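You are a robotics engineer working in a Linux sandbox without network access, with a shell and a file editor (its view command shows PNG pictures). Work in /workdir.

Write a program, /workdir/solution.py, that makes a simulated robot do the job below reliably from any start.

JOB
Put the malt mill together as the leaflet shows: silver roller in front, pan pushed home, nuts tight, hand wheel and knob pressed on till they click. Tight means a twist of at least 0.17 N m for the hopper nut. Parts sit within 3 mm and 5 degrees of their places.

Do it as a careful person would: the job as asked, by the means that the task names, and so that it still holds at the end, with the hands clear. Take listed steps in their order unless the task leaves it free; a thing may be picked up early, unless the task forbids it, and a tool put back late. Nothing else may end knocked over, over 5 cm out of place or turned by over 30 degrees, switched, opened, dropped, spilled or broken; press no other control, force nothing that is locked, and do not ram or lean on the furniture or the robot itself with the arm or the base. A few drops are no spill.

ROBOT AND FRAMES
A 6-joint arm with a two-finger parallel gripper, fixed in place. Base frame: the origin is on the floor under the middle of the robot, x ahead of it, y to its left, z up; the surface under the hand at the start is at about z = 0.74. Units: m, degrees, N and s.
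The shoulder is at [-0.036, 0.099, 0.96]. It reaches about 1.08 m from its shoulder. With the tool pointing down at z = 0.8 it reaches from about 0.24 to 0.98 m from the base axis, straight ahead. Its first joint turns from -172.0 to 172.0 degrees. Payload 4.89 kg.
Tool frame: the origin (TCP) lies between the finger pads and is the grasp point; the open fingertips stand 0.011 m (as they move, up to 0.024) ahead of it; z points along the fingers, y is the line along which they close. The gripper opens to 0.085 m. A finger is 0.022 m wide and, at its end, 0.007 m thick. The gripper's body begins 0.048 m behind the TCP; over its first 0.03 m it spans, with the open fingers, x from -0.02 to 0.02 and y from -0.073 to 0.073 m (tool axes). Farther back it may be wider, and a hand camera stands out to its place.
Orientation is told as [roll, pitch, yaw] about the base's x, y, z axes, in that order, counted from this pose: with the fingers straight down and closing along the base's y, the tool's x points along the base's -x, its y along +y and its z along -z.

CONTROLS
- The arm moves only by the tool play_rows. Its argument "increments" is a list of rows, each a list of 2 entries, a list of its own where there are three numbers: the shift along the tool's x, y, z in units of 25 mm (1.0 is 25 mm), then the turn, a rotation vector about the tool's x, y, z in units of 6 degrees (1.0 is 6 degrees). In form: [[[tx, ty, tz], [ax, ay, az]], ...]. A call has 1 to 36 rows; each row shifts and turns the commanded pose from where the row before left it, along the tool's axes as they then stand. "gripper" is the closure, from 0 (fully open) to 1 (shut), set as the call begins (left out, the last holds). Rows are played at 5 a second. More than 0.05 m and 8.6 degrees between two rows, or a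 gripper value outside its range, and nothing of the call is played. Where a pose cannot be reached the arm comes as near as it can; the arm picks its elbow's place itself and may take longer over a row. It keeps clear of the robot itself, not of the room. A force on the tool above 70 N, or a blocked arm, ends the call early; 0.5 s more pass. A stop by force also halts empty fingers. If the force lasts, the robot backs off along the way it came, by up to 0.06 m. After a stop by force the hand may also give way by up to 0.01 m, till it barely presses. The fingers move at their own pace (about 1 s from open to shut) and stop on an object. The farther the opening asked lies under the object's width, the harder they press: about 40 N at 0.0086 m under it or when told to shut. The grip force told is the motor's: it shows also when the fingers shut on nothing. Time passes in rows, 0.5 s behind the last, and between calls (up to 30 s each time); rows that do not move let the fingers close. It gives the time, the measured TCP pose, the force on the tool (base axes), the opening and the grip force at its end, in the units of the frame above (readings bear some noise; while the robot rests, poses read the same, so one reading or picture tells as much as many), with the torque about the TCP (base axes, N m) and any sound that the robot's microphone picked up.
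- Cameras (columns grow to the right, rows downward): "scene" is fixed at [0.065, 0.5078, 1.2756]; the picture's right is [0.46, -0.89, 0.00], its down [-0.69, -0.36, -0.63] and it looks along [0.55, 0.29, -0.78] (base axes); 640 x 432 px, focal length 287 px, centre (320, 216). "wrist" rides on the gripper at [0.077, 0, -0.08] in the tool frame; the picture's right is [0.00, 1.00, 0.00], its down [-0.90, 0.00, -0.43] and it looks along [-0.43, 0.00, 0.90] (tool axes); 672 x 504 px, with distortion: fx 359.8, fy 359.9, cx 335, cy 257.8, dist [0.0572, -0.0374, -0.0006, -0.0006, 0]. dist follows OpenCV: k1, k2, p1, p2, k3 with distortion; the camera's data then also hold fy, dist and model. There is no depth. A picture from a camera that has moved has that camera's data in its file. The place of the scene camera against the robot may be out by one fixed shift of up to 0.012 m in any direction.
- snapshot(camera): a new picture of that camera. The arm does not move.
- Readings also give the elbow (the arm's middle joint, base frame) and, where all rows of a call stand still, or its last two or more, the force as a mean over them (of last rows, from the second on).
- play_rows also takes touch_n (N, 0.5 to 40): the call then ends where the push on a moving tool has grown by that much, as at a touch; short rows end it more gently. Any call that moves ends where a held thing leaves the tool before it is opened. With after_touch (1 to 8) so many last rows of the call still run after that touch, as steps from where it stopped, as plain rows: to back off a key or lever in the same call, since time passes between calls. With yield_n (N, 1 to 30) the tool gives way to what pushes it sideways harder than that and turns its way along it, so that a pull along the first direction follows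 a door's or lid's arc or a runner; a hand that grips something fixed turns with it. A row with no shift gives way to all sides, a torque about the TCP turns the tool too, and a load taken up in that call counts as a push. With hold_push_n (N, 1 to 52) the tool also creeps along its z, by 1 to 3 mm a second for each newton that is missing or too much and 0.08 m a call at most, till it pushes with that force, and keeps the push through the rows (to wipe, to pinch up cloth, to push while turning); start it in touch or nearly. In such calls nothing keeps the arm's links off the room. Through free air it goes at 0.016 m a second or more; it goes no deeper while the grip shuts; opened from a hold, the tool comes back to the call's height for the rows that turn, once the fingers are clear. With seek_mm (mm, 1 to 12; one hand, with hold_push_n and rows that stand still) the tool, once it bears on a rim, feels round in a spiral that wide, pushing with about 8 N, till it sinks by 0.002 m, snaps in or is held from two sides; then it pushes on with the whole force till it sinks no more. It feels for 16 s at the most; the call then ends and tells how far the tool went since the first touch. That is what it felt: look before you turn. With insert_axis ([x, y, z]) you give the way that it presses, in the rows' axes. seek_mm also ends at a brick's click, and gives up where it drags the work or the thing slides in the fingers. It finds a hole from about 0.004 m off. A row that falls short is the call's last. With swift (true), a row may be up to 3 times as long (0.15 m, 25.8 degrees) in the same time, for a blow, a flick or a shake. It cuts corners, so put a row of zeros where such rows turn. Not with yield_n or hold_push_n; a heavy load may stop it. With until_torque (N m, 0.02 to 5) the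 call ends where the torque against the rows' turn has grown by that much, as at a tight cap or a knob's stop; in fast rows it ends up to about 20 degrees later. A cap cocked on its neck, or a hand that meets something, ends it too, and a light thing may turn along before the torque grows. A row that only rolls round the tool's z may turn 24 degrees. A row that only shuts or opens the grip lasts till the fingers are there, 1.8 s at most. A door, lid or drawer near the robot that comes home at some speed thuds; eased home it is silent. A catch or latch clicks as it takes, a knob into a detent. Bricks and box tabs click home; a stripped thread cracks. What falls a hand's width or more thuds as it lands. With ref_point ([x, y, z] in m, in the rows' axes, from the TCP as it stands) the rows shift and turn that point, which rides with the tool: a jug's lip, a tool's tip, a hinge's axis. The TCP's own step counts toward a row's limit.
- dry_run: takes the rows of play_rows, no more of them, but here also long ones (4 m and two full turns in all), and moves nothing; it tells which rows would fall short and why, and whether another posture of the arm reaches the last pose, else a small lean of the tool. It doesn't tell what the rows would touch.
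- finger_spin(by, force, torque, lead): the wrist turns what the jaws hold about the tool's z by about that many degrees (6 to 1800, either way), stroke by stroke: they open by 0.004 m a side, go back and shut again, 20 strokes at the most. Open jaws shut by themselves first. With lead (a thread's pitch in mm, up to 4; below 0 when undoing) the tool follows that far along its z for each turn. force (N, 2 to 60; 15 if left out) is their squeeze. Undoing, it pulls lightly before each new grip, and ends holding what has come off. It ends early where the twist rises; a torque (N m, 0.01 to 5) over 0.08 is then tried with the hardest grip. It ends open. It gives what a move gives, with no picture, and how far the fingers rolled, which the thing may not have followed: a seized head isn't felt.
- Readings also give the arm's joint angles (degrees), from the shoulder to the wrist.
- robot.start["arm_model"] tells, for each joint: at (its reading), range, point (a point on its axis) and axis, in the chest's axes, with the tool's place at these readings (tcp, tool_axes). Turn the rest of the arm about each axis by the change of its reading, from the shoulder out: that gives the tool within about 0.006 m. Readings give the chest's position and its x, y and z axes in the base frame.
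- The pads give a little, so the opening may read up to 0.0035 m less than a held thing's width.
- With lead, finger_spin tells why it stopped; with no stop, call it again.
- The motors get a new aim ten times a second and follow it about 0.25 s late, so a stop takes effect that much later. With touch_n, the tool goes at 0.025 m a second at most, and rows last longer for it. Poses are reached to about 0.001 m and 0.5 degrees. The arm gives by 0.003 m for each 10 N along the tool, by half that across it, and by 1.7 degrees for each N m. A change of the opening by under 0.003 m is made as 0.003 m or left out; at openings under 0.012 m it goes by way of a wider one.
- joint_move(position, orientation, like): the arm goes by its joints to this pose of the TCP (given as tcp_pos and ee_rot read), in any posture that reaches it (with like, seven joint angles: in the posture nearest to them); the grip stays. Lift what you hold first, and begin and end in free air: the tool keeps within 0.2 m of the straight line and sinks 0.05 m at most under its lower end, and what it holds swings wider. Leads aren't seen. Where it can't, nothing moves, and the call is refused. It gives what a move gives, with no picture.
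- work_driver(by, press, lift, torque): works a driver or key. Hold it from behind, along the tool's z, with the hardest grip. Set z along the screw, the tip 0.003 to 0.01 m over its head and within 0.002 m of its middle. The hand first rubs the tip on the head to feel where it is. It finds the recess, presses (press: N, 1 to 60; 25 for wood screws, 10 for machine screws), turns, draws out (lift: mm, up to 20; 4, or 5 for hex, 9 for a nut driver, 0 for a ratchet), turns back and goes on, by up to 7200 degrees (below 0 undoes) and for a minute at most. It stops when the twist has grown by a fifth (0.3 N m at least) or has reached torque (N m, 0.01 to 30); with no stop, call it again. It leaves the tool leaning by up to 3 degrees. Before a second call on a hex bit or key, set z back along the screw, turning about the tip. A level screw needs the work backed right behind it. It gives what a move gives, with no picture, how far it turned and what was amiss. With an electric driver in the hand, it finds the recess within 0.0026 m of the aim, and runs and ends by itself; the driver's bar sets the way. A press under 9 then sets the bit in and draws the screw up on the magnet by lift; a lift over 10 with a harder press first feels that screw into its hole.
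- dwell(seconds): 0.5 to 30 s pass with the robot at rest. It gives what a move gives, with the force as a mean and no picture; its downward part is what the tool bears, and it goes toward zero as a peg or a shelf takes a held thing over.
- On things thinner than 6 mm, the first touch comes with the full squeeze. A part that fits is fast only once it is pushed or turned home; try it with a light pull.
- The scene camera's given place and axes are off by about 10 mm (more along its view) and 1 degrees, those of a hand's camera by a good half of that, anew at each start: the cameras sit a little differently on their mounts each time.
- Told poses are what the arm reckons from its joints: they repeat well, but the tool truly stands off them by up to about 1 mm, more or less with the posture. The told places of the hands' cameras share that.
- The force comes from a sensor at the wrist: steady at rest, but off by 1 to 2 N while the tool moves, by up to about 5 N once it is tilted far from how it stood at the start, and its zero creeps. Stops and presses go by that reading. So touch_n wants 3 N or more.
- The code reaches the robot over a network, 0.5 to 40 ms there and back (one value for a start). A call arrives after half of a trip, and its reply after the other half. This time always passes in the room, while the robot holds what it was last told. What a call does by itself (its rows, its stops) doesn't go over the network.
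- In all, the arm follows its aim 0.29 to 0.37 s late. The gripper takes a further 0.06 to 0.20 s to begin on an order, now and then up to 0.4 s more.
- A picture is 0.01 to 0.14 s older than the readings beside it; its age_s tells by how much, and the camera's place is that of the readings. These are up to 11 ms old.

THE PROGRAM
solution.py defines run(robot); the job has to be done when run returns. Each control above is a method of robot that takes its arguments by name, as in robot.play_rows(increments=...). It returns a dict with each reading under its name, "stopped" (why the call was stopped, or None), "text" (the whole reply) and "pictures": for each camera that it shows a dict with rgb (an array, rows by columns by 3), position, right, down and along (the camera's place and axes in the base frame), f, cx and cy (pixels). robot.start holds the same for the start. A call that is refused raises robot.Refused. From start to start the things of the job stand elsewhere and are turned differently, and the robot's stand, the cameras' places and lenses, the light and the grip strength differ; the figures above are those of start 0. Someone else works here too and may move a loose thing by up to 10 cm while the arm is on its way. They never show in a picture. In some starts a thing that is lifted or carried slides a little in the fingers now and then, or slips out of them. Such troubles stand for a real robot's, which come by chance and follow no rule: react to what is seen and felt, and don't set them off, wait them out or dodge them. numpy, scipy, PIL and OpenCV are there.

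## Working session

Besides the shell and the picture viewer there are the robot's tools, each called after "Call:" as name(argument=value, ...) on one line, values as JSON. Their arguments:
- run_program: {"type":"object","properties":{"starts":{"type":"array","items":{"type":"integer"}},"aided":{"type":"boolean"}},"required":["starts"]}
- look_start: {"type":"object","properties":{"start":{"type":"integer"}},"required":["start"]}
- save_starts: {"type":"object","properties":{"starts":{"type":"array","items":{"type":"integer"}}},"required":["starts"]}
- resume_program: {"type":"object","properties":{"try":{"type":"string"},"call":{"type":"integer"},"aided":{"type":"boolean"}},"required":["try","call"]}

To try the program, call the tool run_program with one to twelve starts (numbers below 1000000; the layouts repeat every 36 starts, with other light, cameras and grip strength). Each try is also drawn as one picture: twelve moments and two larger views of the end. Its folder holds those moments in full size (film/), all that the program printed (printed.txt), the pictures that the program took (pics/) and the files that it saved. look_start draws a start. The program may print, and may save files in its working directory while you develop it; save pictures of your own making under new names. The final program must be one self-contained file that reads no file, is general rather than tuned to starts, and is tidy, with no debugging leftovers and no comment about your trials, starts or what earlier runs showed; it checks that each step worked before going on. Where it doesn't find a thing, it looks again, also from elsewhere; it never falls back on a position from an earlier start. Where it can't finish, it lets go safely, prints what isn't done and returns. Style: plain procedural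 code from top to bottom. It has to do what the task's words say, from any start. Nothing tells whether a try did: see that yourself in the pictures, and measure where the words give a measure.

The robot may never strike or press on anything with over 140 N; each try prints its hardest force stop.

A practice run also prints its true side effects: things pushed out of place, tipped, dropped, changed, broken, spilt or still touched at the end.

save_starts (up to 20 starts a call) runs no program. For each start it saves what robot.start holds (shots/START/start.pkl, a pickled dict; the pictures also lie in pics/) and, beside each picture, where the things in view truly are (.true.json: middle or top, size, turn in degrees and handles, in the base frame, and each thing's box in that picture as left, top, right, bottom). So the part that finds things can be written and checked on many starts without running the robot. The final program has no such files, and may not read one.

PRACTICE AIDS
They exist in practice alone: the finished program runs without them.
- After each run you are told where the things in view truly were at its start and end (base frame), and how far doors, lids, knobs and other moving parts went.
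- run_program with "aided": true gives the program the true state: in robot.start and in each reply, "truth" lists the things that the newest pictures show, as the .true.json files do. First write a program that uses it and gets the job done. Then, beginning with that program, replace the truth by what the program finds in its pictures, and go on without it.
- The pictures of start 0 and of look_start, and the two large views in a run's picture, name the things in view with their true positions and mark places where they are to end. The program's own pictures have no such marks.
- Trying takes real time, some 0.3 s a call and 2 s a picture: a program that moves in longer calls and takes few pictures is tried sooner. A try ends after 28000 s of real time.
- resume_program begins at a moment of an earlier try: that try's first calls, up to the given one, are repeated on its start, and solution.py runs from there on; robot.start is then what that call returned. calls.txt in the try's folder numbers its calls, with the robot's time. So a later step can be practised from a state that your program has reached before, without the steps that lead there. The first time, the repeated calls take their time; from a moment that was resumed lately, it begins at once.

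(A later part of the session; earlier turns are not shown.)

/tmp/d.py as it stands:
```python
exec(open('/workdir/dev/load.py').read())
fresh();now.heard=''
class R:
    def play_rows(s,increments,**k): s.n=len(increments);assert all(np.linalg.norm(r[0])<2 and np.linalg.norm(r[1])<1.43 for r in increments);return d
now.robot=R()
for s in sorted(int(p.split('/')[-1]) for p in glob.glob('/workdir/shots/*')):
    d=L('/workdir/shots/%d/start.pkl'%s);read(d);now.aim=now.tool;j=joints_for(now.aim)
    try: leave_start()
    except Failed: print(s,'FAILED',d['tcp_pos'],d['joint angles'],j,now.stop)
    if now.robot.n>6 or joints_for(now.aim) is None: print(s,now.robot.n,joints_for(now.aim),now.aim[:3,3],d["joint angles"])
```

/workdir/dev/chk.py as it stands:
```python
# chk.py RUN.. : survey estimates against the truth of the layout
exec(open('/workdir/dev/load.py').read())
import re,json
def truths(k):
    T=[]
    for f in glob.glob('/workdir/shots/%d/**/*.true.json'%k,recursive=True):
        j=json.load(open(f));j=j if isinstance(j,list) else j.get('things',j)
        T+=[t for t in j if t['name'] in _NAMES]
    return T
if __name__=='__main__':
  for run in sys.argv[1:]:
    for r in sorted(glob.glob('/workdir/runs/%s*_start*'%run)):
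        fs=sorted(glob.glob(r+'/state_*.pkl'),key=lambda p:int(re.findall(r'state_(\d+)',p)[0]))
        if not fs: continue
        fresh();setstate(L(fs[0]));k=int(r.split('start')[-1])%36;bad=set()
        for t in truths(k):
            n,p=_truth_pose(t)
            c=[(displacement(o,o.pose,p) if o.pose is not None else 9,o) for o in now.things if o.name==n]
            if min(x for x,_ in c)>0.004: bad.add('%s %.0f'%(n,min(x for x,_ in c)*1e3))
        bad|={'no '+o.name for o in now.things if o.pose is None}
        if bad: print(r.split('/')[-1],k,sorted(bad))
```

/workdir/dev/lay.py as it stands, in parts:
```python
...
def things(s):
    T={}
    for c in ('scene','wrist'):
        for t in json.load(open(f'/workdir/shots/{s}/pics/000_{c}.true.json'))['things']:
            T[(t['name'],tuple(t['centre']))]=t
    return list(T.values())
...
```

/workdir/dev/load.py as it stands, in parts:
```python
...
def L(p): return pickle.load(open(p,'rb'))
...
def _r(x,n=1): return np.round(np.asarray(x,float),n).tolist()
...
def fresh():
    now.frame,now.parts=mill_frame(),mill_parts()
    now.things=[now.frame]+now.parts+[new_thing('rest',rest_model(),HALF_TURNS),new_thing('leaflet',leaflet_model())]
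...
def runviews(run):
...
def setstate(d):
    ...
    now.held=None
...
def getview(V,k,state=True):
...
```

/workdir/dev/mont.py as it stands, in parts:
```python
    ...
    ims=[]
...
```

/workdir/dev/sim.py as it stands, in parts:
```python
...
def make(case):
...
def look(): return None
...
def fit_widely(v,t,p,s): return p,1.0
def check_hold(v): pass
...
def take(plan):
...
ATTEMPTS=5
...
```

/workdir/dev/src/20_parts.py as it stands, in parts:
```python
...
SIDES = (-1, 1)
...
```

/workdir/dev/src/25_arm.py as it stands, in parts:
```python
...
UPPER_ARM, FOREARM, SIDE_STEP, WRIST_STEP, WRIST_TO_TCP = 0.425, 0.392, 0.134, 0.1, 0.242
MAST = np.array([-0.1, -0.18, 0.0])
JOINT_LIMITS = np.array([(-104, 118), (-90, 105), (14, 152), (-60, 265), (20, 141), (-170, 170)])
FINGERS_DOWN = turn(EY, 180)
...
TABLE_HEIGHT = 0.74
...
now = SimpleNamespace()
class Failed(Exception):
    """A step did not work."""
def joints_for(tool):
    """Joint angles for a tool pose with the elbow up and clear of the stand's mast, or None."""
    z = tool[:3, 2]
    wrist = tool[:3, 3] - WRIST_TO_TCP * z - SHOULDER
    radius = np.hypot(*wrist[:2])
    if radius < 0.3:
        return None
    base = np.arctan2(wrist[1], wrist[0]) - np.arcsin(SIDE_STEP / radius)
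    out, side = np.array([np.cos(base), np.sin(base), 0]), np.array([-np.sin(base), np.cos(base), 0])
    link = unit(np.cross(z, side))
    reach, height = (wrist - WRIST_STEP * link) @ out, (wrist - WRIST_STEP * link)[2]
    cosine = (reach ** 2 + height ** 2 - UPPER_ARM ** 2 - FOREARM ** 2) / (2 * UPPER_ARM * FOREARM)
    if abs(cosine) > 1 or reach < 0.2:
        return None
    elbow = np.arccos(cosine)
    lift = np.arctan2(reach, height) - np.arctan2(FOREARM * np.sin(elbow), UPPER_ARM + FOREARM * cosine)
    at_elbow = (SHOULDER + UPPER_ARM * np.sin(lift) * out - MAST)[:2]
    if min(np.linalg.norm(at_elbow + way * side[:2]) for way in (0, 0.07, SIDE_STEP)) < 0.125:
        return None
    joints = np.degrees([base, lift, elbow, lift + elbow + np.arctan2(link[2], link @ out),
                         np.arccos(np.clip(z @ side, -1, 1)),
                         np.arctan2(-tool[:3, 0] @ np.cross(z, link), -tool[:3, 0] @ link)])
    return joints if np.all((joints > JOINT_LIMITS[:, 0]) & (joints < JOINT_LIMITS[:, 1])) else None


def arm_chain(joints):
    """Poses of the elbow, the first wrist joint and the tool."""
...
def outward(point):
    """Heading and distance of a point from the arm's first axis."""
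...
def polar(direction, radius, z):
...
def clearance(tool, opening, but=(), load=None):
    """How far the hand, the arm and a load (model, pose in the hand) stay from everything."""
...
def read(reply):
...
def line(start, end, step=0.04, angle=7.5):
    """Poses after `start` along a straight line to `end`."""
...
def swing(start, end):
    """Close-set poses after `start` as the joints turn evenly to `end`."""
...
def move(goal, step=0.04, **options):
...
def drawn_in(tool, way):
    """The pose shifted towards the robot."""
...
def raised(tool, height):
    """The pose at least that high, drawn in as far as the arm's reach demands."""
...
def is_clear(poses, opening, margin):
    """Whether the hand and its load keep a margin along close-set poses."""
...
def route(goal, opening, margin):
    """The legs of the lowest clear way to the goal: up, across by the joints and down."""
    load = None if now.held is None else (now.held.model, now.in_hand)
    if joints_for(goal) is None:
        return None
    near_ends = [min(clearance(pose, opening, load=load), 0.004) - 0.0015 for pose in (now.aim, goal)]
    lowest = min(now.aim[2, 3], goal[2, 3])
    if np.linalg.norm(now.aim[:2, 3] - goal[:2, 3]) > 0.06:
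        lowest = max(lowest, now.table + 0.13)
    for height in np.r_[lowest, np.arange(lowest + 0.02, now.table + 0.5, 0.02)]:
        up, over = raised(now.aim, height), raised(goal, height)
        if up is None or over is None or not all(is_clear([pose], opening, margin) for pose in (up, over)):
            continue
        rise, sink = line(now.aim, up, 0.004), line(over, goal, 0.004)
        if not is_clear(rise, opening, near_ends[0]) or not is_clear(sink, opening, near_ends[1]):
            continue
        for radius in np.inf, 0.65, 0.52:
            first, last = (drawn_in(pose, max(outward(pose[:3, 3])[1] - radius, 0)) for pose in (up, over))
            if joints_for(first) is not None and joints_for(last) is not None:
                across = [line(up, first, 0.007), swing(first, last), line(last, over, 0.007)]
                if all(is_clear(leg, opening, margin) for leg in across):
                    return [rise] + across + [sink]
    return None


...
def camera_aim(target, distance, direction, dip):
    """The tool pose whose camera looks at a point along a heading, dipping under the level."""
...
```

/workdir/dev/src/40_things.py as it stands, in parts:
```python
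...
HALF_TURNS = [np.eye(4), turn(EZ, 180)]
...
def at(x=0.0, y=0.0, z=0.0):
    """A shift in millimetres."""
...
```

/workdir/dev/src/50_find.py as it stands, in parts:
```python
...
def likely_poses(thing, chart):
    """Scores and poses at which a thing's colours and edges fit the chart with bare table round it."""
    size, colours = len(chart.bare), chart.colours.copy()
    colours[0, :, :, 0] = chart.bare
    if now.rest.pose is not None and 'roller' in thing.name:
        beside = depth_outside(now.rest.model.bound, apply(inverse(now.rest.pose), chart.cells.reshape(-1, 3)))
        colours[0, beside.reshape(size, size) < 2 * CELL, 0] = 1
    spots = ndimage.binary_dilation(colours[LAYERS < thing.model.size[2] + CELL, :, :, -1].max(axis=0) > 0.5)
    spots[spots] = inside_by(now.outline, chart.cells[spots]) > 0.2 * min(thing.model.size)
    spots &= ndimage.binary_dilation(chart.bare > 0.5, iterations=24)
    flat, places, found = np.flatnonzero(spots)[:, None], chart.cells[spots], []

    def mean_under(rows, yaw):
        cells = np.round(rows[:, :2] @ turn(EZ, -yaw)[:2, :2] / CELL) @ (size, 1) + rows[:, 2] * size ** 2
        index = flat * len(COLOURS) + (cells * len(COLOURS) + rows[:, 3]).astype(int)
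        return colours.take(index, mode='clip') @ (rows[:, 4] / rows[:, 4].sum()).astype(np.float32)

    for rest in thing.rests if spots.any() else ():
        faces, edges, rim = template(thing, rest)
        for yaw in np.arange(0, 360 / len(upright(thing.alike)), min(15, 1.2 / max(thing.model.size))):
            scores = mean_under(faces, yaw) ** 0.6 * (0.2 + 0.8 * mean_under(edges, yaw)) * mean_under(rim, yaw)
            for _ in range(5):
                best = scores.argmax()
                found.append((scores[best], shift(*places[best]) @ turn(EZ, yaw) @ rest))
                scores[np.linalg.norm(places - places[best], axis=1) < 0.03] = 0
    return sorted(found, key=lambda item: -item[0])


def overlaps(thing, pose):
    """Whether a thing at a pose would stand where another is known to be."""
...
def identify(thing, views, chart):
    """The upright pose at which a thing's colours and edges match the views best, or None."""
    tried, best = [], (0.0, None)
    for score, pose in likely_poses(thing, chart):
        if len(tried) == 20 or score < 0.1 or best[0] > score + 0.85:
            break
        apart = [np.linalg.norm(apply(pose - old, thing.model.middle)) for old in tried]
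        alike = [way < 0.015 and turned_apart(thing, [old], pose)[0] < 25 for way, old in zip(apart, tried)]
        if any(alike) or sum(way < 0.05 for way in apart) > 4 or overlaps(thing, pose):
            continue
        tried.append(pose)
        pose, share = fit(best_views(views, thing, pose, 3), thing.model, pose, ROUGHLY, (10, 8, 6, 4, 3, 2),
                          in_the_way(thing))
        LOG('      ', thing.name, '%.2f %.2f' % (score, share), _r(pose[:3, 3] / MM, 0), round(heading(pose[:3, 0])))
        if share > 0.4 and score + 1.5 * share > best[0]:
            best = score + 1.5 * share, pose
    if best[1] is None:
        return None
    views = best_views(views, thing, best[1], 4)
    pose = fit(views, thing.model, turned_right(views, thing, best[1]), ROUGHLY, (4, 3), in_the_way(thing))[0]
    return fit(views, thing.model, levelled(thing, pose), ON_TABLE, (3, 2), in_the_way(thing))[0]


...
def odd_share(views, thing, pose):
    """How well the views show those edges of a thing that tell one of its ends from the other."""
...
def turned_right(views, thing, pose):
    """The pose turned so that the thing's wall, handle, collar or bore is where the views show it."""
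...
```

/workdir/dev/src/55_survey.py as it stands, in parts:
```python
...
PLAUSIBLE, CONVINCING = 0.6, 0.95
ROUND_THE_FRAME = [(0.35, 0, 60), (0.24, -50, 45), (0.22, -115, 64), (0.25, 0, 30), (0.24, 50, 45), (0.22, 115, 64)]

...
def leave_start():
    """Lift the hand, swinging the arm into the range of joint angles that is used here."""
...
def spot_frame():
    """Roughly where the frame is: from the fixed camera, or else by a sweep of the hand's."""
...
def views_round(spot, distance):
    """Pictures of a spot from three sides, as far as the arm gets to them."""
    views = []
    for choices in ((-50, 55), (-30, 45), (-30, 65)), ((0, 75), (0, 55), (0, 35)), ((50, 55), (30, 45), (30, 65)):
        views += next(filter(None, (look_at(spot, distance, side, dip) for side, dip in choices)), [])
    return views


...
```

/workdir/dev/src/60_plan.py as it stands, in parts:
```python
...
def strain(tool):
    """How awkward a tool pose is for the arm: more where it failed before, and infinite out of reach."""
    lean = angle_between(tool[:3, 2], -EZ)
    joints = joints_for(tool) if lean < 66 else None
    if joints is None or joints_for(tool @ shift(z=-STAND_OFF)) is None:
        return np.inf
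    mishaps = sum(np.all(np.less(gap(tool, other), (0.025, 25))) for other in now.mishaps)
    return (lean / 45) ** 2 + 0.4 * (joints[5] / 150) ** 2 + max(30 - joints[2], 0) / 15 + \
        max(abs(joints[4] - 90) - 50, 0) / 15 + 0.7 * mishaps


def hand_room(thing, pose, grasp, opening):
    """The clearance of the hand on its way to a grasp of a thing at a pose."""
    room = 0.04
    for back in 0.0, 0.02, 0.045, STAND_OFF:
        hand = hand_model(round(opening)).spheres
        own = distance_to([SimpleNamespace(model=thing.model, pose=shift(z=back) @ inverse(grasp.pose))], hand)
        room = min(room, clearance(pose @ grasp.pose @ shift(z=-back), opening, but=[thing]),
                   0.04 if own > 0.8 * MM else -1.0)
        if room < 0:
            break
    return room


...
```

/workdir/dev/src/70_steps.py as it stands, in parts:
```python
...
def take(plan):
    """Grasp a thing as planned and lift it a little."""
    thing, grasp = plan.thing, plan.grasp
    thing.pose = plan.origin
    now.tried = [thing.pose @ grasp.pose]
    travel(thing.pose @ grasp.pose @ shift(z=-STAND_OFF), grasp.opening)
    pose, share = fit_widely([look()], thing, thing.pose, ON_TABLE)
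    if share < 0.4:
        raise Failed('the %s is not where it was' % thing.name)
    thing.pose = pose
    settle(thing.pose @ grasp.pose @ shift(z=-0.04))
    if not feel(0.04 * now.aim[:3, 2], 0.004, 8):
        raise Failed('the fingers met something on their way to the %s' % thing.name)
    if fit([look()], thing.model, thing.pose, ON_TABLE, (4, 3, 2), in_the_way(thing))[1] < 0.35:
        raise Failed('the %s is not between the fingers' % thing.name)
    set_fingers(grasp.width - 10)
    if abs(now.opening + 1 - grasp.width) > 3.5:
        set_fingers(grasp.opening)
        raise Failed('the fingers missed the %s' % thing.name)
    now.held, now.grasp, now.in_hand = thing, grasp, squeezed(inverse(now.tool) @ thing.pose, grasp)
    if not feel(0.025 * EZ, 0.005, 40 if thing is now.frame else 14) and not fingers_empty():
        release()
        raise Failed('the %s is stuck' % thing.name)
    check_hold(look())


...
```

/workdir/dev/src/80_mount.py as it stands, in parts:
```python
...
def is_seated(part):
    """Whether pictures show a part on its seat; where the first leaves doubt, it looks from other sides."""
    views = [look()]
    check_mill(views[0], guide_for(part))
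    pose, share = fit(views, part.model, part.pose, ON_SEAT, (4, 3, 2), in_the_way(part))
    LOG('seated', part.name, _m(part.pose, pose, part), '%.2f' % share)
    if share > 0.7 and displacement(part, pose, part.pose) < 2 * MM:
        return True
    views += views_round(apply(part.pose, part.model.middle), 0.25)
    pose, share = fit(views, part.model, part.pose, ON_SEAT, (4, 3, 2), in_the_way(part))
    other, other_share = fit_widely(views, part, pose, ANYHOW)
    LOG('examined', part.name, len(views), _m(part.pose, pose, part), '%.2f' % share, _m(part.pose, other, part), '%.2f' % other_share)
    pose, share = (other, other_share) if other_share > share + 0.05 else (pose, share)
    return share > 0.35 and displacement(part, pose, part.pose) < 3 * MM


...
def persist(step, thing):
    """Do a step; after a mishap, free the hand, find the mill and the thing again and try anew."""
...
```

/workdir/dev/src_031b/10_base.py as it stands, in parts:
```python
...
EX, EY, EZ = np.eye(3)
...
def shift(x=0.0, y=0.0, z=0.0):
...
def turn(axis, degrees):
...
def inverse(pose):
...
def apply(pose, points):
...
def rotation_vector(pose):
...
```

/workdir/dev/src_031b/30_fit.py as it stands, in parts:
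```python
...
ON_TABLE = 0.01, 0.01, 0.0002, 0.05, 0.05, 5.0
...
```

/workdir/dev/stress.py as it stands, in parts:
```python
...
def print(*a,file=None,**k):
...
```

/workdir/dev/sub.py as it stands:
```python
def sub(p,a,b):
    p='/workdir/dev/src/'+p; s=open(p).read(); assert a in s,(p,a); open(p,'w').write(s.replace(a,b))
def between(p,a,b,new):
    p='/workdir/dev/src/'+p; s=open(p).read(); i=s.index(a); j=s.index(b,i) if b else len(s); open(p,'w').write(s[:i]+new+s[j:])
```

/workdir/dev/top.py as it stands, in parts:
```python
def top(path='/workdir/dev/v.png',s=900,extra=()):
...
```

```bash
cd /workdir && python3 - <<'E'
exec(open('dev/sub.py').read())
sub('50_find.py','''    return sorted(found, key=lambda item: -item[0])


def overlaps''','''    if thing.name == 'silver roller' and now.rest.pose is not None:  # its colour hardly shows on the rest
        found += [(0.5, now.rest.pose @ way @ at(-10.7, side * 42.5, 6)) for way in HALF_TURNS for side in SIDES]
    return sorted(found, key=lambda item: -item[0])


def overlaps''')
sub('50_find.py',"if share > 0.4 and score + 1.5 * share > best[0]:","if share > 0.4 and score + 1.5 * share > best[0] and not overlaps(thing, pose):")
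E
OMP_NUM_THREADS=1 python3 dev/sv.py 032_start110 031_start26 030_start18 031_start25 -v | grep -E 'silver|_start|rest|lid|black'
```

```text
       lid 0.74 0.51 [89.0, 956.0, 739.0] 126
      odd lid [0.4]
       rest 0.65 0.71 [666.0, 428.0, 739.0] 162
      odd rest [0.4]
       black roller 0.43 0.80 [679.0, 466.0, 745.0] 162
      odd black roller [0.67, 0.15]
       silver roller 0.50 0.60 [653.0, 389.0, 747.0] 162
      odd silver roller [0.11, 0.77]
032_start110 2 []
       lid 0.70 0.72 [91.0, 736.0, 740.0] 59
      odd lid [0.4]
       rest 0.64 0.68 [734.0, 372.0, 739.0] 161
      odd rest [0.4]
       black roller 0.46 0.83 [748.0, 410.0, 746.0] 161
      odd black roller [0.72, 0.1]
       silver roller 0.50 0.61 [722.0, 333.0, 746.0] 162
      odd silver roller [0.14, 0.69]
031_start26 26 []
       lid 0.69 0.50 [287.0, 906.0, 743.0] 42
      odd lid [0.4]
       rest 0.59 0.67 [744.0, 405.0, 738.0] 141
      odd rest [0.4]
       black roller 0.45 0.47 [769.0, 435.0, 745.0] 146
       black roller 0.44 0.21 [766.0, 427.0, 750.0] -153
       black roller 0.43 0.19 [779.0, 426.0, 735.0] -122
       black roller 0.43 0.25 [786.0, 438.0, 743.0] 63
       black roller 0.42 0.23 [758.0, 434.0, 736.0] -105
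       black roller 0.39 0.20 [743.0, 437.0, 736.0] -120
       black roller 0.38 0.29 [703.0, 368.0, 741.0] 69
       black roller 0.36 0.27 [816.0, 435.0, 744.0] 16
       black roller 0.36 0.28 [719.0, 360.0, 736.0] 80
       black roller 0.35 0.22 [762.0, 458.0, 734.0] 52
       black roller 0.35 0.29 [702.0, 389.0, 731.0] 59
       black roller 0.34 0.20 [696.0, 377.0, 739.0] 20
       black roller 0.34 0.25 [806.0, 447.0, 739.0] 0
       black roller 0.34 0.20 [799.0, 415.0, 741.0] 25
       black roller 0.33 0.34 [878.0, 459.0, 736.0] 128
       black roller 0.33 0.23 [680.0, 326.0, 740.0] 65
       black roller 0.33 0.20 [780.0, 396.0, 737.0] -152
       black roller 0.32 0.33 [808.0, 534.0, 734.0] 128
       black roller 0.31 0.33 [887.0, 445.0, 741.0] -40
       black roller 0.31 0.31 [766.0, 568.0, 739.0] -39
      odd black roller [0.27, 0.08]
       silver roller 0.51 0.31 [712.0, 363.0, 739.0] 76
       silver roller 0.50 0.50 [725.0, 368.0, 746.0] 141
       silver roller 0.50 0.53 [711.0, 380.0, 745.0] -39
       silver roller 0.46 0.21 [697.0, 376.0, 738.0] 63
       silver roller 0.45 0.23 [700.0, 374.0, 737.0] 21
      odd silver roller [0.36, 0.12]
030_start18 18 ['black roller 11', 'lid 8', 'silver roller 10']
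       lid 0.73 0.67 [308.0, 845.0, 740.0] 126
      odd lid [0.4]
       rest 0.66 0.61 [761.0, 431.0, 739.0] 113
      odd rest [0.4]
       black roller 0.61 0.53 [797.0, 446.0, 744.0] 110
      odd black roller [0.37, 0.2]
       silver roller 0.59 0.52 [721.0, 414.0, 745.0] -64
       silver roller 0.56 0.39 [709.0, 408.0, 742.0] -56
       silver roller 0.53 0.30 [732.0, 421.0, 746.0] 60
      odd silver roller [0.46, 0.06]
031_start25 25 ['black roller 5', 'silver roller 7']
```

```bash
cd /workdir && cat /tmp/sim1.txt | grep -v ' ok takes [0-9]* cpu [0-9]* h -*[0-9]* r [0-9.]* $' | cut -c1-220; wc -l /tmp/sim1.txt; python3 - <<'E'
exec(open('dev/sub.py').read())
between('25_arm.py','def raised(tool, height):','def is_clear(','''def raised(tool, height):
    """The pose at least that high, drawn in or ahead as far as the arm's reach demands; or None."""
    high = shift(z=max(height - tool[2, 3], 0)) @ tool
    for way in np.arange(0, 0.3, 0.015):
        for pose in drawn_in(high, way), shift(x=way) @ high, shift(x=way) @ drawn_in(high, way):
            if joints_for(pose) is not None:
                return pose
    return None


''')
between('55_survey.py','def leave_start():','def spot_frame():','''def leave_start():
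    """Lift the hand, bringing the arm into the range of joint angles that is used here."""
    high = raised(now.aim, TABLE_HEIGHT + 0.36)
    if high is None or not move(high):
        raise Failed('the arm cannot leave its start')


''')
E
sed -i 's/now.robot.n>6/now.robot.n>3/' /tmp/d.py; python3 /tmp/d.py; OMP_NUM_THREADS=1 python3 dev/sim.py 5
```

```text
5 FAIL no attempt with the hand wheel worked takes 19 cpu 10 h -61 r 0.71 few views hand wheel 1 1 hand wheel: no clear way for the arm.    few views hand wheel 1 2 hand wheel: no clear way for the arm.    few views hand
12 FAIL no attempt with the hand wheel worked takes 18 cpu 13 h -46 r 0.76 1 hand wheel: no clear way for the arm. 2 hand wheel: no clear way for the arm. 3 hand wheel: no clear way for the arm. 4 hand wheel: no clear wa
13 FAIL no attempt with the hand wheel worked takes 19 cpu 25 h -61 r 0.75 1 hand wheel: no clear way for the arm.    few views hand wheel 1 2 hand wheel: no clear way for the arm.    few views hand wheel 1 3 hand wheel:
17 /tmp/sim1.txt
5 4 [ 79.579 -10.944 106.076  95.016  89.92   79.479] [0.002 0.427 1.1  ] [93.8, -5.0, 0.0, 112.5, 107.5, 89.9, 93.8]
5 ok takes 15 cpu 7 h -61 r 0.71 few views hand wheel 1
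```

```bash
cd /workdir && pkill -f dev/sim.py; python3 - <<'E'
exec(open('/workdir/dev/load.py').read())
B=L('dev/layouts.pkl');fresh()
for k in 2,26:
    setstate(B[k]);s=now.parts[2];b=now.parts[1]
    y=apply(inverse(now.rest.pose),b.pose[:3,3])[1]
    B[k]['things'][3]=(now.rest.pose@at(-10.7,-np.sign(y)*42.5,6),None)
pickle.dump(B,open('dev/layouts.pkl','wb'))
E
cat > dev/simbg.sh <<'E'
#!/bin/bash
# simbg.sh A B : two background workers -> /tmp/sim_*.txt
cd /workdir; pkill -f dev/sim.py; rm -f /tmp/sim_*.txt; M=$(( ($1+$2)/2 ))
OMP_NUM_THREADS=1 nohup nice python3 dev/sim.py $1 $M > /tmp/sim_a.txt 2>&1 &
OMP_NUM_THREADS=1 nohup nice python3 dev/sim.py $M $2 > /tmp/sim_b.txt 2>&1 &
E
cat > dev/simres.sh <<'E'
#!/bin/bash
cat /tmp/sim_*.txt | sed -E 's/ *few views [a-z ]+ 1//g' | grep -v ' ok takes [0-9]* cpu [0-9]* h -*[0-9]* r [0-9.]* *$' | cut -c1-${W:-200}; cat /tmp/sim_*.txt | wc -l
E
chmod +x dev/simbg.sh dev/simres.sh; dev/simbg.sh 0 200; sleep 560; dev/simres.sh
```

```text
28 FAIL no attempt with the hand wheel worked takes 17 cpu 15 h -63 r 0.68 1 hand wheel: no clear way for the arm. 2 hand wheel: no clear way for the arm. 3 hand wheel: no clear way for the arm. 4 
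40 ok takes 15 cpu 12 h -60 r 0.74 few views hand wheel 0
46 FAIL no attempt with the keeper worked takes 10 cpu 10 h 69 r 0.71 1 keeper: no clear way for the arm. 2 keeper: no clear way for the arm. 3 keeper: no clear way for the arm. 4 keeper: no clear way
63 ok takes 15 cpu 14 h -58 r 0.60 few views hand wheel 0
119 FAIL no attempt with the silver roller worked takes 4 cpu 3 h -67 r 0.69 1 silver roller: no clear way for the arm. 2 silver roller: the hand cannot get at the silver roller. 3 silver roller: the 
141 FAIL no attempt with the hand wheel worked takes 14 cpu 10 h -61 r 0.70 1 hand wheel: no clear way for the arm. 2 hand wheel: the hand cannot get at the hand wheel. 3 hand wheel: the hand cannot g
147 ok takes 14 cpu 7 h -69 r 0.70 few views hand wheel 0
139
```

```bash
cd /workdir && cat > /tmp/a.py <<'E'
import sys;__name__='x';exec(open('/workdir/dev/sim.py').read());exec(open('/workdir/dev/top.py').read())
_tr=travel
def travel(goal,opening=None):
    try: _tr(goal,opening)
    except Failed:
        w=now.opening if opening is None else max(opening,now.opening);load=None if now.held is None else (now.held.model,now.in_hand)
        print(' no way; held',now.held and now.held.name,'from',joints_for(now.aim),_r(now.aim[:3,3],3),'to',joints_for(goal),_r(goal[:3,3],3),'clear %.3f %.3f'%(clearance(now.aim,w,load=load),clearance(goal,w,load=load)))
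        for h in .87,.95,1.05:
            u,o=raised(now.aim,h),raised(goal,h)
            if u is None or o is None: print(h,u is None,o is None);continue
            print('   ',h,[(_r(min(clearance(p,w,load=load) for p in leg),3),sum(joints_for(p) is None for p in leg)) for leg in (line(now.aim,u,.004),swing(u,o),line(o,goal,.004))],joints_for(u),joints_for(o))
        raise
for c in sys.argv[1:]:
    make(int(c));ATTEMPTS=1;print('==',c)
    try:
        persist(face_frame,now.frame)
        for part in now.parts: persist(mount_part,part)
    except Failed as e: print(outward(part.pose[:3,3]))
E
python3 /tmp/a.py 28 46 119 141 | cut -c1-230
```

```text
== 28
 no way; held hand wheel from [-101.196   37.539  141.003  220.538  107.926   18.874] [0.022, -0.499, 0.801] to [-93.521  38.728  93.99  103.837 126.143 133.084] [0.018, -0.545, 0.806] clear 0.025 0.030
    0.87 [(-1.0, 11), (0.022, 0), (0.03, 0)] [-101.196   22.735  141.777  206.509  107.926   18.874] [-93.521  33.313  91.847  96.279 126.143 133.084]
    0.95 [(-1.0, 10), (0.04, 0), (0.03, 0)] [-101.196    7.216  139.427  188.64   107.926   18.874] [-93.521  27.899  87.185  86.202 126.143 133.084]
    1.05 [(-1.0, 10), (0.04, 0), (0.03, 0)] [-101.196   -6.766  132.3    167.531  107.926   18.874] [-93.521  23.6    78.18   72.899 126.143 133.084]
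Attempt 1 with the hand wheel: no clear way for the arm.
(np.float64(-95.18433293140667), np.float64(0.5122519967813376))
== 46
 no way; held keeper from [ 46.316  35.589  94.346 129.935  90.    -82.56 ] [0.411, 0.561, 0.812] to [ 52.482  32.449  82.941 115.39   90.     -1.215] [0.369, 0.623, 0.909] clear 0.018 0.007
    0.87 [(0.002, 0), (-0.006, 0), (0.007, 0)] [ 46.316  30.941  91.888 122.83   90.    -82.56 ] [ 52.482  32.449  82.941 115.39   90.     -1.215]
    0.95 [(0.002, 0), (0.028, 0), (0.007, 0)] [ 46.316  25.929  86.604 112.533  90.    -82.56 ] [ 52.482  30.262  79.896 110.158  90.     -1.215]
    1.05 [(0.002, 0), (0.04, 0), (0.007, 0)] [ 46.316  22.225  76.791  99.015  90.    -82.56 ] [52.482 27.002 69.836 96.838 90.    -1.215]
Attempt 1 with the keeper: no clear way for the arm.
(np.float64(58.000975602408936), np.float64(0.6616214405117617))
== 119
 no way; held silver roller from [-103.573   38.636   93.995  135.682  107.668   45.687] [-0.037, -0.662, 0.802] to [-75.191  38.271 121.111 215.347  98.159  85.203] [0.324, -0.609, 0.876] clear 0.024 0.002
    0.87 [(0.027, 0), (-0.011, 0), (0.002, 0)] [-99.709  32.695  91.546 126.056 107.832  49.741] [-75.191  38.271 121.111 215.347  98.159  85.203]
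    0.95 [(-1.0, 35), (0.022, 0), (0.002, 0)] [-101.129   23.75    92.392  118.413  107.781   48.25 ] [-75.191  27.724 120.992 204.681  98.159  85.203]
    1.05 [(-1.0, 59), (0.04, 0), (0.002, 0)] [-103.695   21.387   80.519  104.996  107.661   45.559] [-75.191  15.715 117.398 189.078  98.159  85.203]
Attempt 1 with the silver roller: no clear way for the arm.
(np.float64(-98.92627373488997), np.float64(0.666814232439198))
== 141
 no way; held hand wheel from [-102.812   37.464   94.212  130.629  104.964  -85.953] [-0.014, -0.647, 0.801] to [-102.877   41.945   80.516  107.493   89.005    3.715] [0.05, -0.663, 0.806] clear 0.025 0.030
    0.87 [(-1.0, 6), (0.04, 0), (0.03, 0)] [-100.226   31.718   91.499  121.48   104.901  -83.277] [-102.877   37.717   77.435  100.185   89.005    3.715]
    0.95 [(-1.0, 34), (0.04, 0), (0.03, 0)] [-100.226   26.635   86.357  111.256  104.901  -83.277] [-100.51    33.772   71.581   90.438   88.395    6.002]
    1.05 [(-1.0, 51), (-1.0, 47), (-1.0, 29)] [-102.961   20.767   79.798   99.558  104.967  -86.106] [-100.51    31.564   60.282   76.931   88.395    6.002]
Attempt 1 with the hand wheel: no clear way for the arm.
(np.float64(-96.82052031959891), np.float64(0.6503194838582523))
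```

```bash
cd /workdir && python3 - <<'E'
exec(open('dev/sub.py').read())
sub('25_arm.py',"near_ends = [min(clearance(pose, opening, load=load), 0.004) - 0.0015 for pose in (now.aim, goal)]","near_ends = [min(clearance(pose, opening, load=load) - 0.0015, margin / 6) for pose in (now.aim, goal)]")
between('60_plan.py',"    return (lean / 45) ** 2","\n\ndef hand_room",'''    near_limits = max(-96 - joints[0], 0) / 4 + max(30 - joints[2], 0) / 15 + max(abs(joints[4] - 90) - 50, 0) / 15
    return (lean / 45) ** 2 + 0.4 * (joints[5] / 150) ** 2 + near_limits + 0.7 * mishaps
''')
E
dev/simres.sh; for c in 28 46 119 141; do python3 dev/sim.py $c | cut -c1-200; done
```

```text
28 FAIL no attempt with the hand wheel worked takes 17 cpu 15 h -63 r 0.68 1 hand wheel: no clear way for the arm. 2 hand wheel: no clear way for the arm. 3 hand wheel: no clear way for the arm. 4 
40 ok takes 15 cpu 12 h -60 r 0.74 few views hand wheel 0
46 FAIL no attempt with the keeper worked takes 10 cpu 10 h 69 r 0.71 1 keeper: no clear way for the arm. 2 keeper: no clear way for the arm. 3 keeper: no clear way for the arm. 4 keeper: no clear way
63 ok takes 15 cpu 14 h -58 r 0.60 few views hand wheel 0
119 FAIL no attempt with the silver roller worked takes 4 cpu 3 h -67 r 0.69 1 silver roller: no clear way for the arm. 2 silver roller: the hand cannot get at the silver roller. 3 silver roller: the 
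141 FAIL no attempt with the hand wheel worked takes 14 cpu 10 h -61 r 0.70 1 hand wheel: no clear way for the arm. 2 hand wheel: the hand cannot get at the hand wheel. 3 hand wheel: the hand cannot g
147 ok takes 14 cpu 7 h -69 r 0.70 few views hand wheel 0
151
28 FAIL no attempt with the hand wheel worked takes 17 cpu 16 h -63 r 0.68 1 hand wheel: no clear way for the arm.    few views hand wheel 1 2 hand wheel: no clear way for the arm.    few views hand w
46 ok takes 14 cpu 11 h 69 r 0.71 
119 FAIL no attempt with the silver roller worked takes 4 cpu 4 h -67 r 0.69 1 silver roller: no clear way for the arm.    few views silver roller 1 2 silver roller: the hand cannot get at the silver 
141 ok takes 15 cpu 8 h -61 r 0.70 
```

```bash
cd /workdir && python3 /tmp/a.py 28 119 | cut -c1-230; cat start0/pics/000_scene.json | head -c 600
```

```text
== 28
 no way; held hand wheel from [-101.196   37.539  141.003  220.538  107.926   18.874] [0.022, -0.499, 0.801] to [-93.521  38.728  93.99  103.837 126.143 133.084] [0.018, -0.545, 0.806] clear 0.025 0.030
    0.87 [(-1.0, 11), (0.022, 0), (0.03, 0)] [-101.196   22.735  141.777  206.509  107.926   18.874] [-93.521  33.313  91.847  96.279 126.143 133.084]
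    0.95 [(-1.0, 10), (0.04, 0), (0.03, 0)] [-101.196    7.216  139.427  188.64   107.926   18.874] [-93.521  27.899  87.185  86.202 126.143 133.084]
    1.05 [(-1.0, 10), (0.04, 0), (0.03, 0)] [-101.196   -6.766  132.3    167.531  107.926   18.874] [-93.521  23.6    78.18   72.899 126.143 133.084]
Attempt 1 with the hand wheel: no clear way for the arm.
(np.float64(-95.18433293140667), np.float64(0.5122519967813376))
== 119
 no way; held silver roller from [-103.573   38.636   93.995  135.682  107.668   45.687] [-0.037, -0.662, 0.802] to [-75.191  38.271 121.111 215.347  98.159  85.203] [0.324, -0.609, 0.876] clear 0.024 0.002
    0.87 [(0.027, 0), (-0.011, 0), (0.002, 0)] [-99.709  32.695  91.546 126.056 107.832  49.741] [-75.191  38.271 121.111 215.347  98.159  85.203]
    0.95 [(-1.0, 35), (0.022, 0), (0.002, 0)] [-101.129   23.75    92.392  118.413  107.781   48.25 ] [-75.191  27.724 120.992 204.681  98.159  85.203]
    1.05 [(-1.0, 59), (0.04, 0), (0.002, 0)] [-103.695   21.387   80.519  104.996  107.661   45.559] [-75.191  15.715 117.398 189.078  98.159  85.203]
Attempt 1 with the silver roller: no clear way for the arm.
(np.float64(-98.92627373488997), np.float64(0.666814232439198))
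{"position": [0.065, 0.5078, 1.2756], "right": [0.4636, -0.8861, 0.0], "down": [-0.6912, -0.3616, -0.6256], "along": [0.5543, 0.29, -0.7801], "f": 286.7, "cx": 320.0, "cy": 216.0, "age_s": 0.125}
```

```bash
cd /workdir && grep -l dry_run dev/*.py runs/*/solution.py | head; grep -h -i -E 'mast|robot itself|itself' runs/0*/log.txt runs/0*/printed.txt | cut -c1-330 | sort | uniq | head -8; ls runs/028_start30
```

```text
calls.txt
film
film.png
log.txt
pics
printed.txt
solution.py
state_104.pkl
state_120.pkl
state_138.pkl
state_156.pkl
state_285.pkl
state_30.pkl
state_419.pkl
state_440.pkl
state_465.pkl
state_488.pkl
state_50.pkl
state_531.pkl
state_67.pkl
state_86.pkl
views.pkl
```

```bash
cd /workdir && grep -n -E 'out of|TROUBLE|fall|clear' runs/028_start30/log.txt | cut -c1-420 | head -5; cat > /tmp/probe.py <<'E'

def run(robot):
    now.robot,now.heard,now.held=robot,'',None
    read(robot.start);now.aim=now.tool
    said=set()
    def ok(j):
        goal=arm_chain(np.array(j,float))[2]
        j0=joints_for(now.aim)
        ps=[arm_chain(j0+s*(np.array(j)-j0))[2] for s in np.linspace(0,1,9)[1:]]
        steps=[inverse(a)@b for a,b in zip([now.aim]+ps,ps)]
        r=robot.dry_run(increments=[[(s[:3,3]/0.025).tolist(),(rotation_vector(s)/6).tolist()] for s in steps])
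        t=r['text']
        k=''.join(c for c in t if not c.isdigit())[:50]
        if k not in said and len(said)<4: said.add(k);print(t[:400])
        return 'short' not in t and 'out of' not in t,t
    for elbow in 70,100,140:
        for lift in -20,-5,10,25,40:
            row=[]
            for base in (-100,-104,-108,-112,-116,-120,-126) if robot.start['tcp_pos'][1]<0 else (78,86,94,102,110,118):
                if lift+elbow>160: row.append('?');continue
                g,t=ok([base,lift,elbow,lift+elbow,90,base*0.5]);row.append(t[:0]+('.' if g else 'X'))
            print(elbow,lift,''.join(row))
E
cat dev/src/10_base.py dev/src/20_parts.py dev/src/25_arm.py /tmp/probe.py > solution.py
```

```text
176: 264.9 TROUBLE the arm was stopped on its way: stopped in row 5: the held thing left the tool; the commanded pose is now the measured one
177: 264.9 > clear_hand #130 cpu 25
178: 267.8 #131 7 {'touch_n': 12.0} F [0.3, -0.1, -0.5] w 44.4  {'out of reach, approached as far as the arm can': 'row 6 (row 6: joint 3 at its end (1 is at the shoulder); short by 0.011 m and 0.0 degrees)'}
350: 948.3 #511 14 {'gripper': 0.53} F [-0.1, 0.1, -0.8] w 39.9  {'out of reach, approached as far as the arm can': "row 1 (row 1: the arm would meet the robot's body; short by 0.03 m and 7.0 degrees)"}
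353: 949.3 #513 5 {} F [0.3, 0.1, -0.5] w 39.6  {'out of reach, approached as far as the arm can': "row 1 (row 1: the arm would meet the robot's body; short by 0.007 m and 0.0 degrees)"}
```

Call:
run_program(starts=[30,0])

```text
start 30: the program ran to its end; ended at 2 s after 91 calls; force stops 0; side effects: none; picture: runs/036_start30/film.png
truly, at the start (base frame, m): mill frame middle [0.405, -0.606, 0.808], turned -156.0 degrees; grist pan middle [0.416, -0.362, 0.761], turned -135.0 degrees; drive roller middle [0.208, -0.818, 0.762], turned 147.0 degrees; idle roller middle [0.29, -0.843, 0.762], turned 147.0 degrees; bearing keeper middle [0.101, -0.648, 0.755], turned 34.0 degrees; bearing keeper middle [0.26, -0.694, 0.755], turned -128.0 degrees; malt hopper middle [0.678, -0.636, 0.777], turned 99.0 degrees; finger guard middle [0.538, -0.455, 0.751], turned -164.0 degrees; hopper lid middle [0.592, -0.212, 0.753], turned 95.0 degrees; hopper nut middle [0.281, -0.418, 0.752], turned 62.0 degrees; hopper nut middle [0.227, -0.465, 0.752], turned -73.0 degrees; hand wheel middle [0.035, -0.731, 0.76], turned 38.0 degrees; roller knob middle [0.676, -0.28, 0.753], turned 12.0 degrees
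truly, at the end (base frame, m): mill frame middle [0.405, -0.606, 0.808], turned -156.0 degrees; grist pan middle [0.416, -0.362, 0.761], turned -135.0 degrees; drive roller middle [0.208, -0.818, 0.762], turned 147.0 degrees; idle roller middle [0.29, -0.843, 0.762], turned 147.0 degrees; bearing keeper middle [0.101, -0.648, 0.755], turned 34.0 degrees; bearing keeper middle [0.26, -0.694, 0.755], turned -128.0 degrees; malt hopper middle [0.678, -0.636, 0.777], turned 99.0 degrees; finger guard middle [0.538, -0.455, 0.751], turned -164.0 degrees; hopper lid middle [0.592, -0.212, 0.753], turned 95.0 degrees; hopper nut middle [0.281, -0.418, 0.752], turned 62.0 degrees; hopper nut middle [0.227, -0.465, 0.752], turned -73.0 degrees; hand wheel middle [0.035, -0.731, 0.76], turned 38.0 degrees; roller knob middle [0.676, -0.28, 0.753], turned 12.0 degrees
would fall short: row 6, 7, 8 (row 6: the arm would meet the robot's body; short by 0.024 m and 2.0 degrees; no clear posture reaches the last pose from here; it does with the tool turned by [-23.0, -19.0, 0.0] degrees about the base axes)
would fall short: row 5, 6, 7, 8 (row 5: the arm would meet the robot's body; short by 0.005 m and 0.0 degrees; no clear posture reaches the last pose from here; it does with the tool turned by [-29.0, 8.0, 0.0] degrees about the base axes)
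70 -20 XXXXXXX
would fall short: row 8 (row 8: the arm would meet the robot's body; short by 0.046 m and 4.0 degrees; no clear posture reaches the last pose from here; it does with the tool turned by [1.0, 15.0, 0.0] degrees about the base axes)
would fall short: row 7, 8 (row 7: the arm would meet the robot's body; short by 0.02 m and 2.0 degrees; no clear posture reaches the last pose from here; it does with the tool turned by [-18.0, 24.0, 0.0] degrees about the base axes)
70 -5 XXXXXXX
70 10 ....XXX
70 25 ...XXXX
70 40 .....XX
100 -20 ..XXXXX
100 -5 ....XXX
100 10 ....XXX
100 25 ...XXXX
100 40 .....XX
140 -20 ...XXXX
140 -5 ..XXXXX
140 10 ...XXXX
140 25 ???????
140 40 ???????

start 0: the program ran to its end; ended at 3 s after 78 calls; force stops 0; side effects: none; picture: runs/036_start0/film.png
truly, at the start (base frame, m): mill frame middle [0.434, 0.632, 0.808], turned 132.0 degrees; grist pan middle [0.172, 0.571, 0.761], turned -66.0 degrees; drive roller middle [0.59, 0.418, 0.762], turned -161.0 degrees; idle roller middle [0.661, 0.466, 0.762], turned -161.0 degrees; bearing keeper middle [0.409, 0.417, 0.755], turned -35.0 degrees; bearing keeper middle [0.45, 0.372, 0.755], turned 142.0 degrees; malt hopper middle [0.312, 0.882, 0.777], turned -107.0 degrees; finger guard middle [0.085, 0.678, 0.751], turned 65.0 degrees; hopper lid middle [0.029, 0.952, 0.753], turned -166.0 degrees; hopper nut middle [0.244, 0.493, 0.752], turned 148.0 degrees; hopper nut middle [0.314, 0.597, 0.752], turned -80.0 degrees; hand wheel middle [0.494, 0.232, 0.76], turned 112.0 degrees; roller knob middle [0.167, 0.801, 0.753], turned -26.0 degrees; roller rest middle [0.626, 0.442, 0.745], turned -71.0 degrees
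truly, at the end (base frame, m): mill frame middle [0.434, 0.632, 0.808], turned 132.0 degrees; grist pan middle [0.172, 0.571, 0.761], turned -66.0 degrees; drive roller middle [0.59, 0.418, 0.762], turned -161.0 degrees; idle roller middle [0.661, 0.466, 0.762], turned -161.0 degrees; bearing keeper middle [0.409, 0.417, 0.755], turned -35.0 degrees; bearing keeper middle [0.45, 0.372, 0.755], turned 142.0 degrees; malt hopper middle [0.312, 0.882, 0.777], turned -107.0 degrees; finger guard middle [0.085, 0.678, 0.751], turned 65.0 degrees; hopper lid middle [0.029, 0.952, 0.753], turned -166.0 degrees; hopper nut middle [0.244, 0.493, 0.752], turned 148.0 degrees; hopper nut middle [0.314, 0.597, 0.752], turned -80.0 degrees; hand wheel middle [0.494, 0.232, 0.76], turned 112.0 degrees; roller knob middle [0.167, 0.801, 0.753], turned -26.0 degrees; roller rest middle [0.626, 0.442, 0.745], turned -71.0 degrees
would fall short: row 7, 8 (row 7: the arm would meet the robot's body; short by 0.007 m and 1.0 degrees; another posture of the arm reaches the last pose)
would fall short: row 6, 7, 8 (row 6: the arm would meet the robot's body; short by 0.027 m and 2.0 degrees; another posture of the arm reaches the last pose)
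70 -20 XXXXXX
every row is in reach
would fall short: row 8 (row 8: the arm would meet the robot's body; short by 0.029 m and 2.0 degrees; another posture of the arm reaches the last pose)
70 -5 ....XX
70 10 ......
70 25 ......
70 40 ......
100 -20 XXXXXX
100 -5 ....XX
100 10 ......
100 25 ......
100 40 ......
140 -20 XXXXXX
140 -5 ....XX
140 10 ......
140 25 ??????
140 40 ??????
```

```bash
cd /workdir && python3 - <<'E'
exec(open('dev/sub.py').read())
sub('25_arm.py',"    if min(np.linalg.norm(at_elbow + way * side[:2]) for way in (0, 0.07, SIDE_STEP)) < 0.125:\n","    if any(np.linalg.norm(at_elbow + way * side[:2]) < room for way, room in ELBOW_ROOM):\n")
sub('25_arm.py',"JOINT_LIMITS =","ELBOW_ROOM = (0, 0.108), (0.07, 0.125), (SIDE_STEP, 0.125)  # along its axis: how far it keeps from the mast\nJOINT_LIMITS =")
E
for c in 28 119; do python3 dev/sim.py $c | cut -c1-200; done; dev/simres.sh | tail -4
cat > /tmp/b.py <<'E'
exec(open('/workdir/dev/load.py').read())
import re
for r in sorted(glob.glob('/workdir/runs/035_start*')+glob.glob('/workdir/runs/030_start*')):
    V=runviews(r.split('/')[-1]+'/');txt=open(r+'/log.txt').read();out=[]
    for m in re.finditer(r'> mount_part ([a-z ]+) #\d+[^\n]*\n[^\n]*plan [a-z ]+ [\d.]+\n[^\n]*> take[^\n]*\n(?:[^\n]*\n)*?[^\n]*#(\d+) look',txt):
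        name,k=m.group(1),int(m.group(2))
        if name not in('pan','black roller','silver roller','knob','hand wheel'): continue
        if 'outline' not in V[k]: break
        v=getview(V,k);t=[t for t in now.parts if t.name==name][0];p,s=fit_widely([v],t,t.pose,ON_TABLE)
        f=at(z=26)@turn(EX,180) if name=='knob' else turn(EZ,180)
        if s>0.4: out.append('%s %.2f %.2f'%(name[:3],odd_share([v],t,p),odd_share([v],t,p@f)))
    print(r[-11:],' | '.join(out))
E
python3 /tmp/b.py
```

```text
28 ok takes 14 cpu 9 h -63 r 0.68 
119 ok takes 13 cpu 6 h -67 r 0.69 
141 FAIL no attempt with the hand wheel worked takes 14 cpu 10 h -61 r 0.70 1 hand wheel: no clear way for the arm. 2 hand wheel: the hand cannot get at the hand wheel. 3 hand wheel: the hand cannot g
147 ok takes 14 cpu 7 h -69 r 0.70 few views hand wheel 0
183 ok takes 15 cpu 8 h -63 r 0.68 few views hand wheel 0
179
030_start10 pan 0.87 0.45 | bla 0.88 0.22 | sil 0.83 0.08 | kno 0.40 0.15 | kno 0.40 0.42 | kno 0.40 0.46 | kno 0.40 0.51 | kno 0.40 0.46
030_start11 pan 0.81 0.41 | bla 0.83 0.22 | sil 0.82 0.04 | kno 0.40 0.15
030_start13 pan 0.67 0.22 | bla 0.91 0.15 | sil 0.84 0.22 | kno 0.40 0.15 | han 0.80 0.35
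030_start14 pan 0.81 0.18 | bla 0.83 0.11 | sil 0.86 0.06 | kno 0.40 0.15 | han 0.72 0.27
030_start15 pan 0.75 0.32 | bla 0.54 0.17 | sil 0.83 0.05 | kno 0.40 0.15 | han 0.76 0.19
030_start16 
030_start18 pan 0.88 0.12 | bla 0.31 0.22 | bla 0.79 0.08 | sil 0.65 0.08 | kno 0.40 0.19 | han 0.76 0.13
030_start20 pan 0.57 0.40 | bla 0.77 0.11 | sil 0.79 0.04 | kno 0.40 0.15 | han 0.82 0.21
030_start21 pan 0.80 0.14 | bla 0.84 0.22 | sil 0.83 0.04 | kno 0.40 0.15 | han 0.78 0.21
030_start22 pan 0.83 0.38 | bla 0.86 0.11 | sil 0.91 0.07 | kno 0.40 0.15
030_start23 pan 0.77 0.23 | bla 0.72 0.13 | sil 0.91 0.06 | kno 0.40 0.15 | han 0.79 0.08
030_start24 bla 0.79 0.13 | sil 0.86 0.06
035_start48 pan 0.71 0.27 | bla 0.83 0.08 | bla 0.80 0.10 | sil 0.54 0.28 | kno 0.40 0.15 | han 0.81 0.12
035_start53 pan 0.86 0.34 | bla 0.65 0.19 | sil 0.90 0.07 | kno 0.40 0.19 | han 0.87 0.24
035_start61 pan 0.81 0.19 | pan 0.84 0.14 | bla 0.52 0.11 | sil 0.79 0.09 | kno 0.40 0.15 | han 0.77 0.06
035_start62 pan 0.87 0.23 | bla 0.53 0.10 | sil 0.83 0.07 | kno 0.40 0.15
035_start63 pan 0.57 0.11 | bla 0.84 0.25 | sil 0.90 0.04 | kno 0.40 0.15 | kno 0.40 0.15 | han 0.78 0.33
035_start64 pan 0.83 0.22 | bla 0.85 0.10 | sil 0.83 0.14 | kno 0.40 0.24 | han 0.80 0.20
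035_start65 pan 0.84 0.12 | bla 0.85 0.26 | sil 0.80 0.10 | kno 0.40 0.15
035_start66 pan 0.86 0.48 | bla 0.81 0.33 | sil 0.88 0.33 | kno 0.40 0.15
035_start67 pan 0.84 0.09 | bla 0.82 0.11 | sil 0.85 0.05 | kno 0.40 0.15 | han 0.78 0.16
035_start68 pan 0.90 0.09 | bla 0.76 0.17 | sil 0.80 0.05
035_start69 pan 0.81 0.12 | bla 0.81 0.13 | sil 0.90 0.06 | kno 0.40 0.15 | han 0.72 0.20
035_start70 pan 0.75 0.12 | bla 0.88 0.26 | sil 0.73 0.11 | kno 0.40 0.15 | han 0.78 0.17
```

```bash
cd /workdir && python3 - <<'E'
exec(open('dev/sub.py').read())
sub('70_steps.py','''    pose, share = fit_widely([look()], thing, thing.pose, ON_TABLE)
    if share < 0.4:
        raise Failed('the %s is not where it was' % thing.name)
''','''    views = [look()]
    pose, share = fit_widely(views, thing, thing.pose, ON_TABLE)
    if share < 0.4:
        raise Failed('the %s is not where it was' % thing.name)
    if odd_share(views, thing, turned_right(views, thing, pose)) > odd_share(views, thing, pose) + 0.3:
        raise Failed('the %s is turned another way' % thing.name)
''')
E
cat >> dev/sim.py <<'E'
E
sed -i 's/^def check_hold(v): pass/def check_hold(v): pass\ndef odd_share(*a): return 0.5/' dev/sim.py
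cat > /tmp/c.py <<'E'
import sys;__name__='x';exec(open('/workdir/dev/sim.py').read())
make(40);now.things=now.things[:1]
for h,r in(-97,.5),(-97,.65),(-90,.55),(-95,.85),(97,.45),(97,.6),(60,.42),(60,1.0),(90,1.0):
  p=polar(h,r,.76)[:3,3];print(h,r)
  for dip in 75,65,55,45,35: print('  ',dip,''.join('.' if clearance(camera_aim(p,0.23,h+side,dip),85)>0.01 else 'X' for side in (-110,-90,-70,-50,-30,0,30,50,70,90,110)),end='')
  print()
E
python3 /tmp/c.py
```

```text
-97 0.5
   75 XXXXXXXXXXX   65 XXXXXXXXXXX   55 ...XXXXXXXX   45 ....XXXXXXX   35 .....XXXXXX
-97 0.65
   75 XXXXXXXXXXX   65 XXXXXXXXXXX   55 ....XXXXXXX   45 .....XXXXXX   35 .....XXXXXX
-90 0.55
   75 XXXXX......   65 .....XXXXXX   55 .....XXXXXX   45 .....XXXXXX   35 .....XXXXXX
-95 0.85
   75 XXXXX......   65 .....XXXXXX   55 .....XXXXXX   45 X....XXXXXX   35 X....XXXXXX
97 0.45
   75 XXXXXXXXXXX   65 XXXXXXXXXXX   55 XXXXXXXXXXX   45 XXXXXXXXXXX   35 XXXXXXXXXXX
97 0.6
   75 XXXXXXXXXXX   65 XXXXXXXXXXX   55 XXXXXXXXXXX   45 XXXXXXXXXXX   35 XXXXXXXXXXX
60 0.42
   75 XXXXXXXXXXX   65 XXXXXXXXXXX   55 XXXXXXXXXXX   45 XXXXXXXXXXX   35 XXXXXXXXXXX
60 1.0
   75 XXXXXXXXXXX   65 XXXXXXXXXXX   55 XXXXXXXXXXX   45 XXXXXXXXXXX   35 XXXXXXXXXXX
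90 1.0
   75 XXXXXXXXXXX   65 XXXXXXXXXXX   55 XXXXXXXXXXX   45 XXXXXXXXXXX   35 XXXXXXXXXXX
```

```bash
cd /workdir && sed -i 's/now.things=now.things\[:1\]/now.things=[];now.room=None/; s/for h,r in(-97,.5),(-97,.65),(-90,.55),(-95,.85),/for h,r in /' /tmp/c.py && python3 /tmp/c.py
```

```text
97 0.45
   75 ...........   65 ...........   55 ...........   45 .....X.....   35 ....XXX....
97 0.6
   75 ...........   65 ...........   55 ...........   45 ...........   35 ...........
60 0.42
   75 ...........   65 ...........   55 ...........   45 ....XXX....   35 ....XXX....
60 1.0
   75 XXXXXXXXXXX   65 XXXXXXXXXXX   55 XXXXXXXXXXX   45 XXXX...XXXX   35 XXX.....XXX
90 1.0
   75 XXXXXXXXXXX   65 XXXXXXXXXXX   55 XXXXXXXXXXX   45 XXXX...XXXX   35 XXX.....XXX
```

```bash
cd /workdir && python3 - <<'E'
exec(open('dev/sub.py').read())
sub('55_survey.py','''    for choices in ((-50, 55), (-30, 45), (-30, 65)), ((0, 75), (0, 55), (0, 35)), ((50, 55), (30, 45), (30, 65)):
''','''    for choices in THREE_SIDES:
''')
sub('55_survey.py','''ROUND_THE_FRAME =''','''THREE_SIDES = [[(-50, 55), (-30, 45), (-30, 65), (-70, 55)], [(0, 75), (0, 55), (0, 35), (-30, 35)],
               [(50, 55), (30, 45), (30, 65), (-110, 55)]]
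ROUND_THE_FRAME =''')
E
dev/simres.sh | tail -3; dev/build.sh dev/dbg.py dev/stress.py; cp -r dev/src dev/src_037; dev/simbg.sh 200 500
```

```text
191 ok takes 17 cpu 16 h -63 r 0.67 1 silver roller: no clear way for the arm. 2 silver roller: no clear way for the arm.
197 ok takes 15 cpu 10 h -66 r 0.69 few views hand wheel 0
192
2218 solution.py
```

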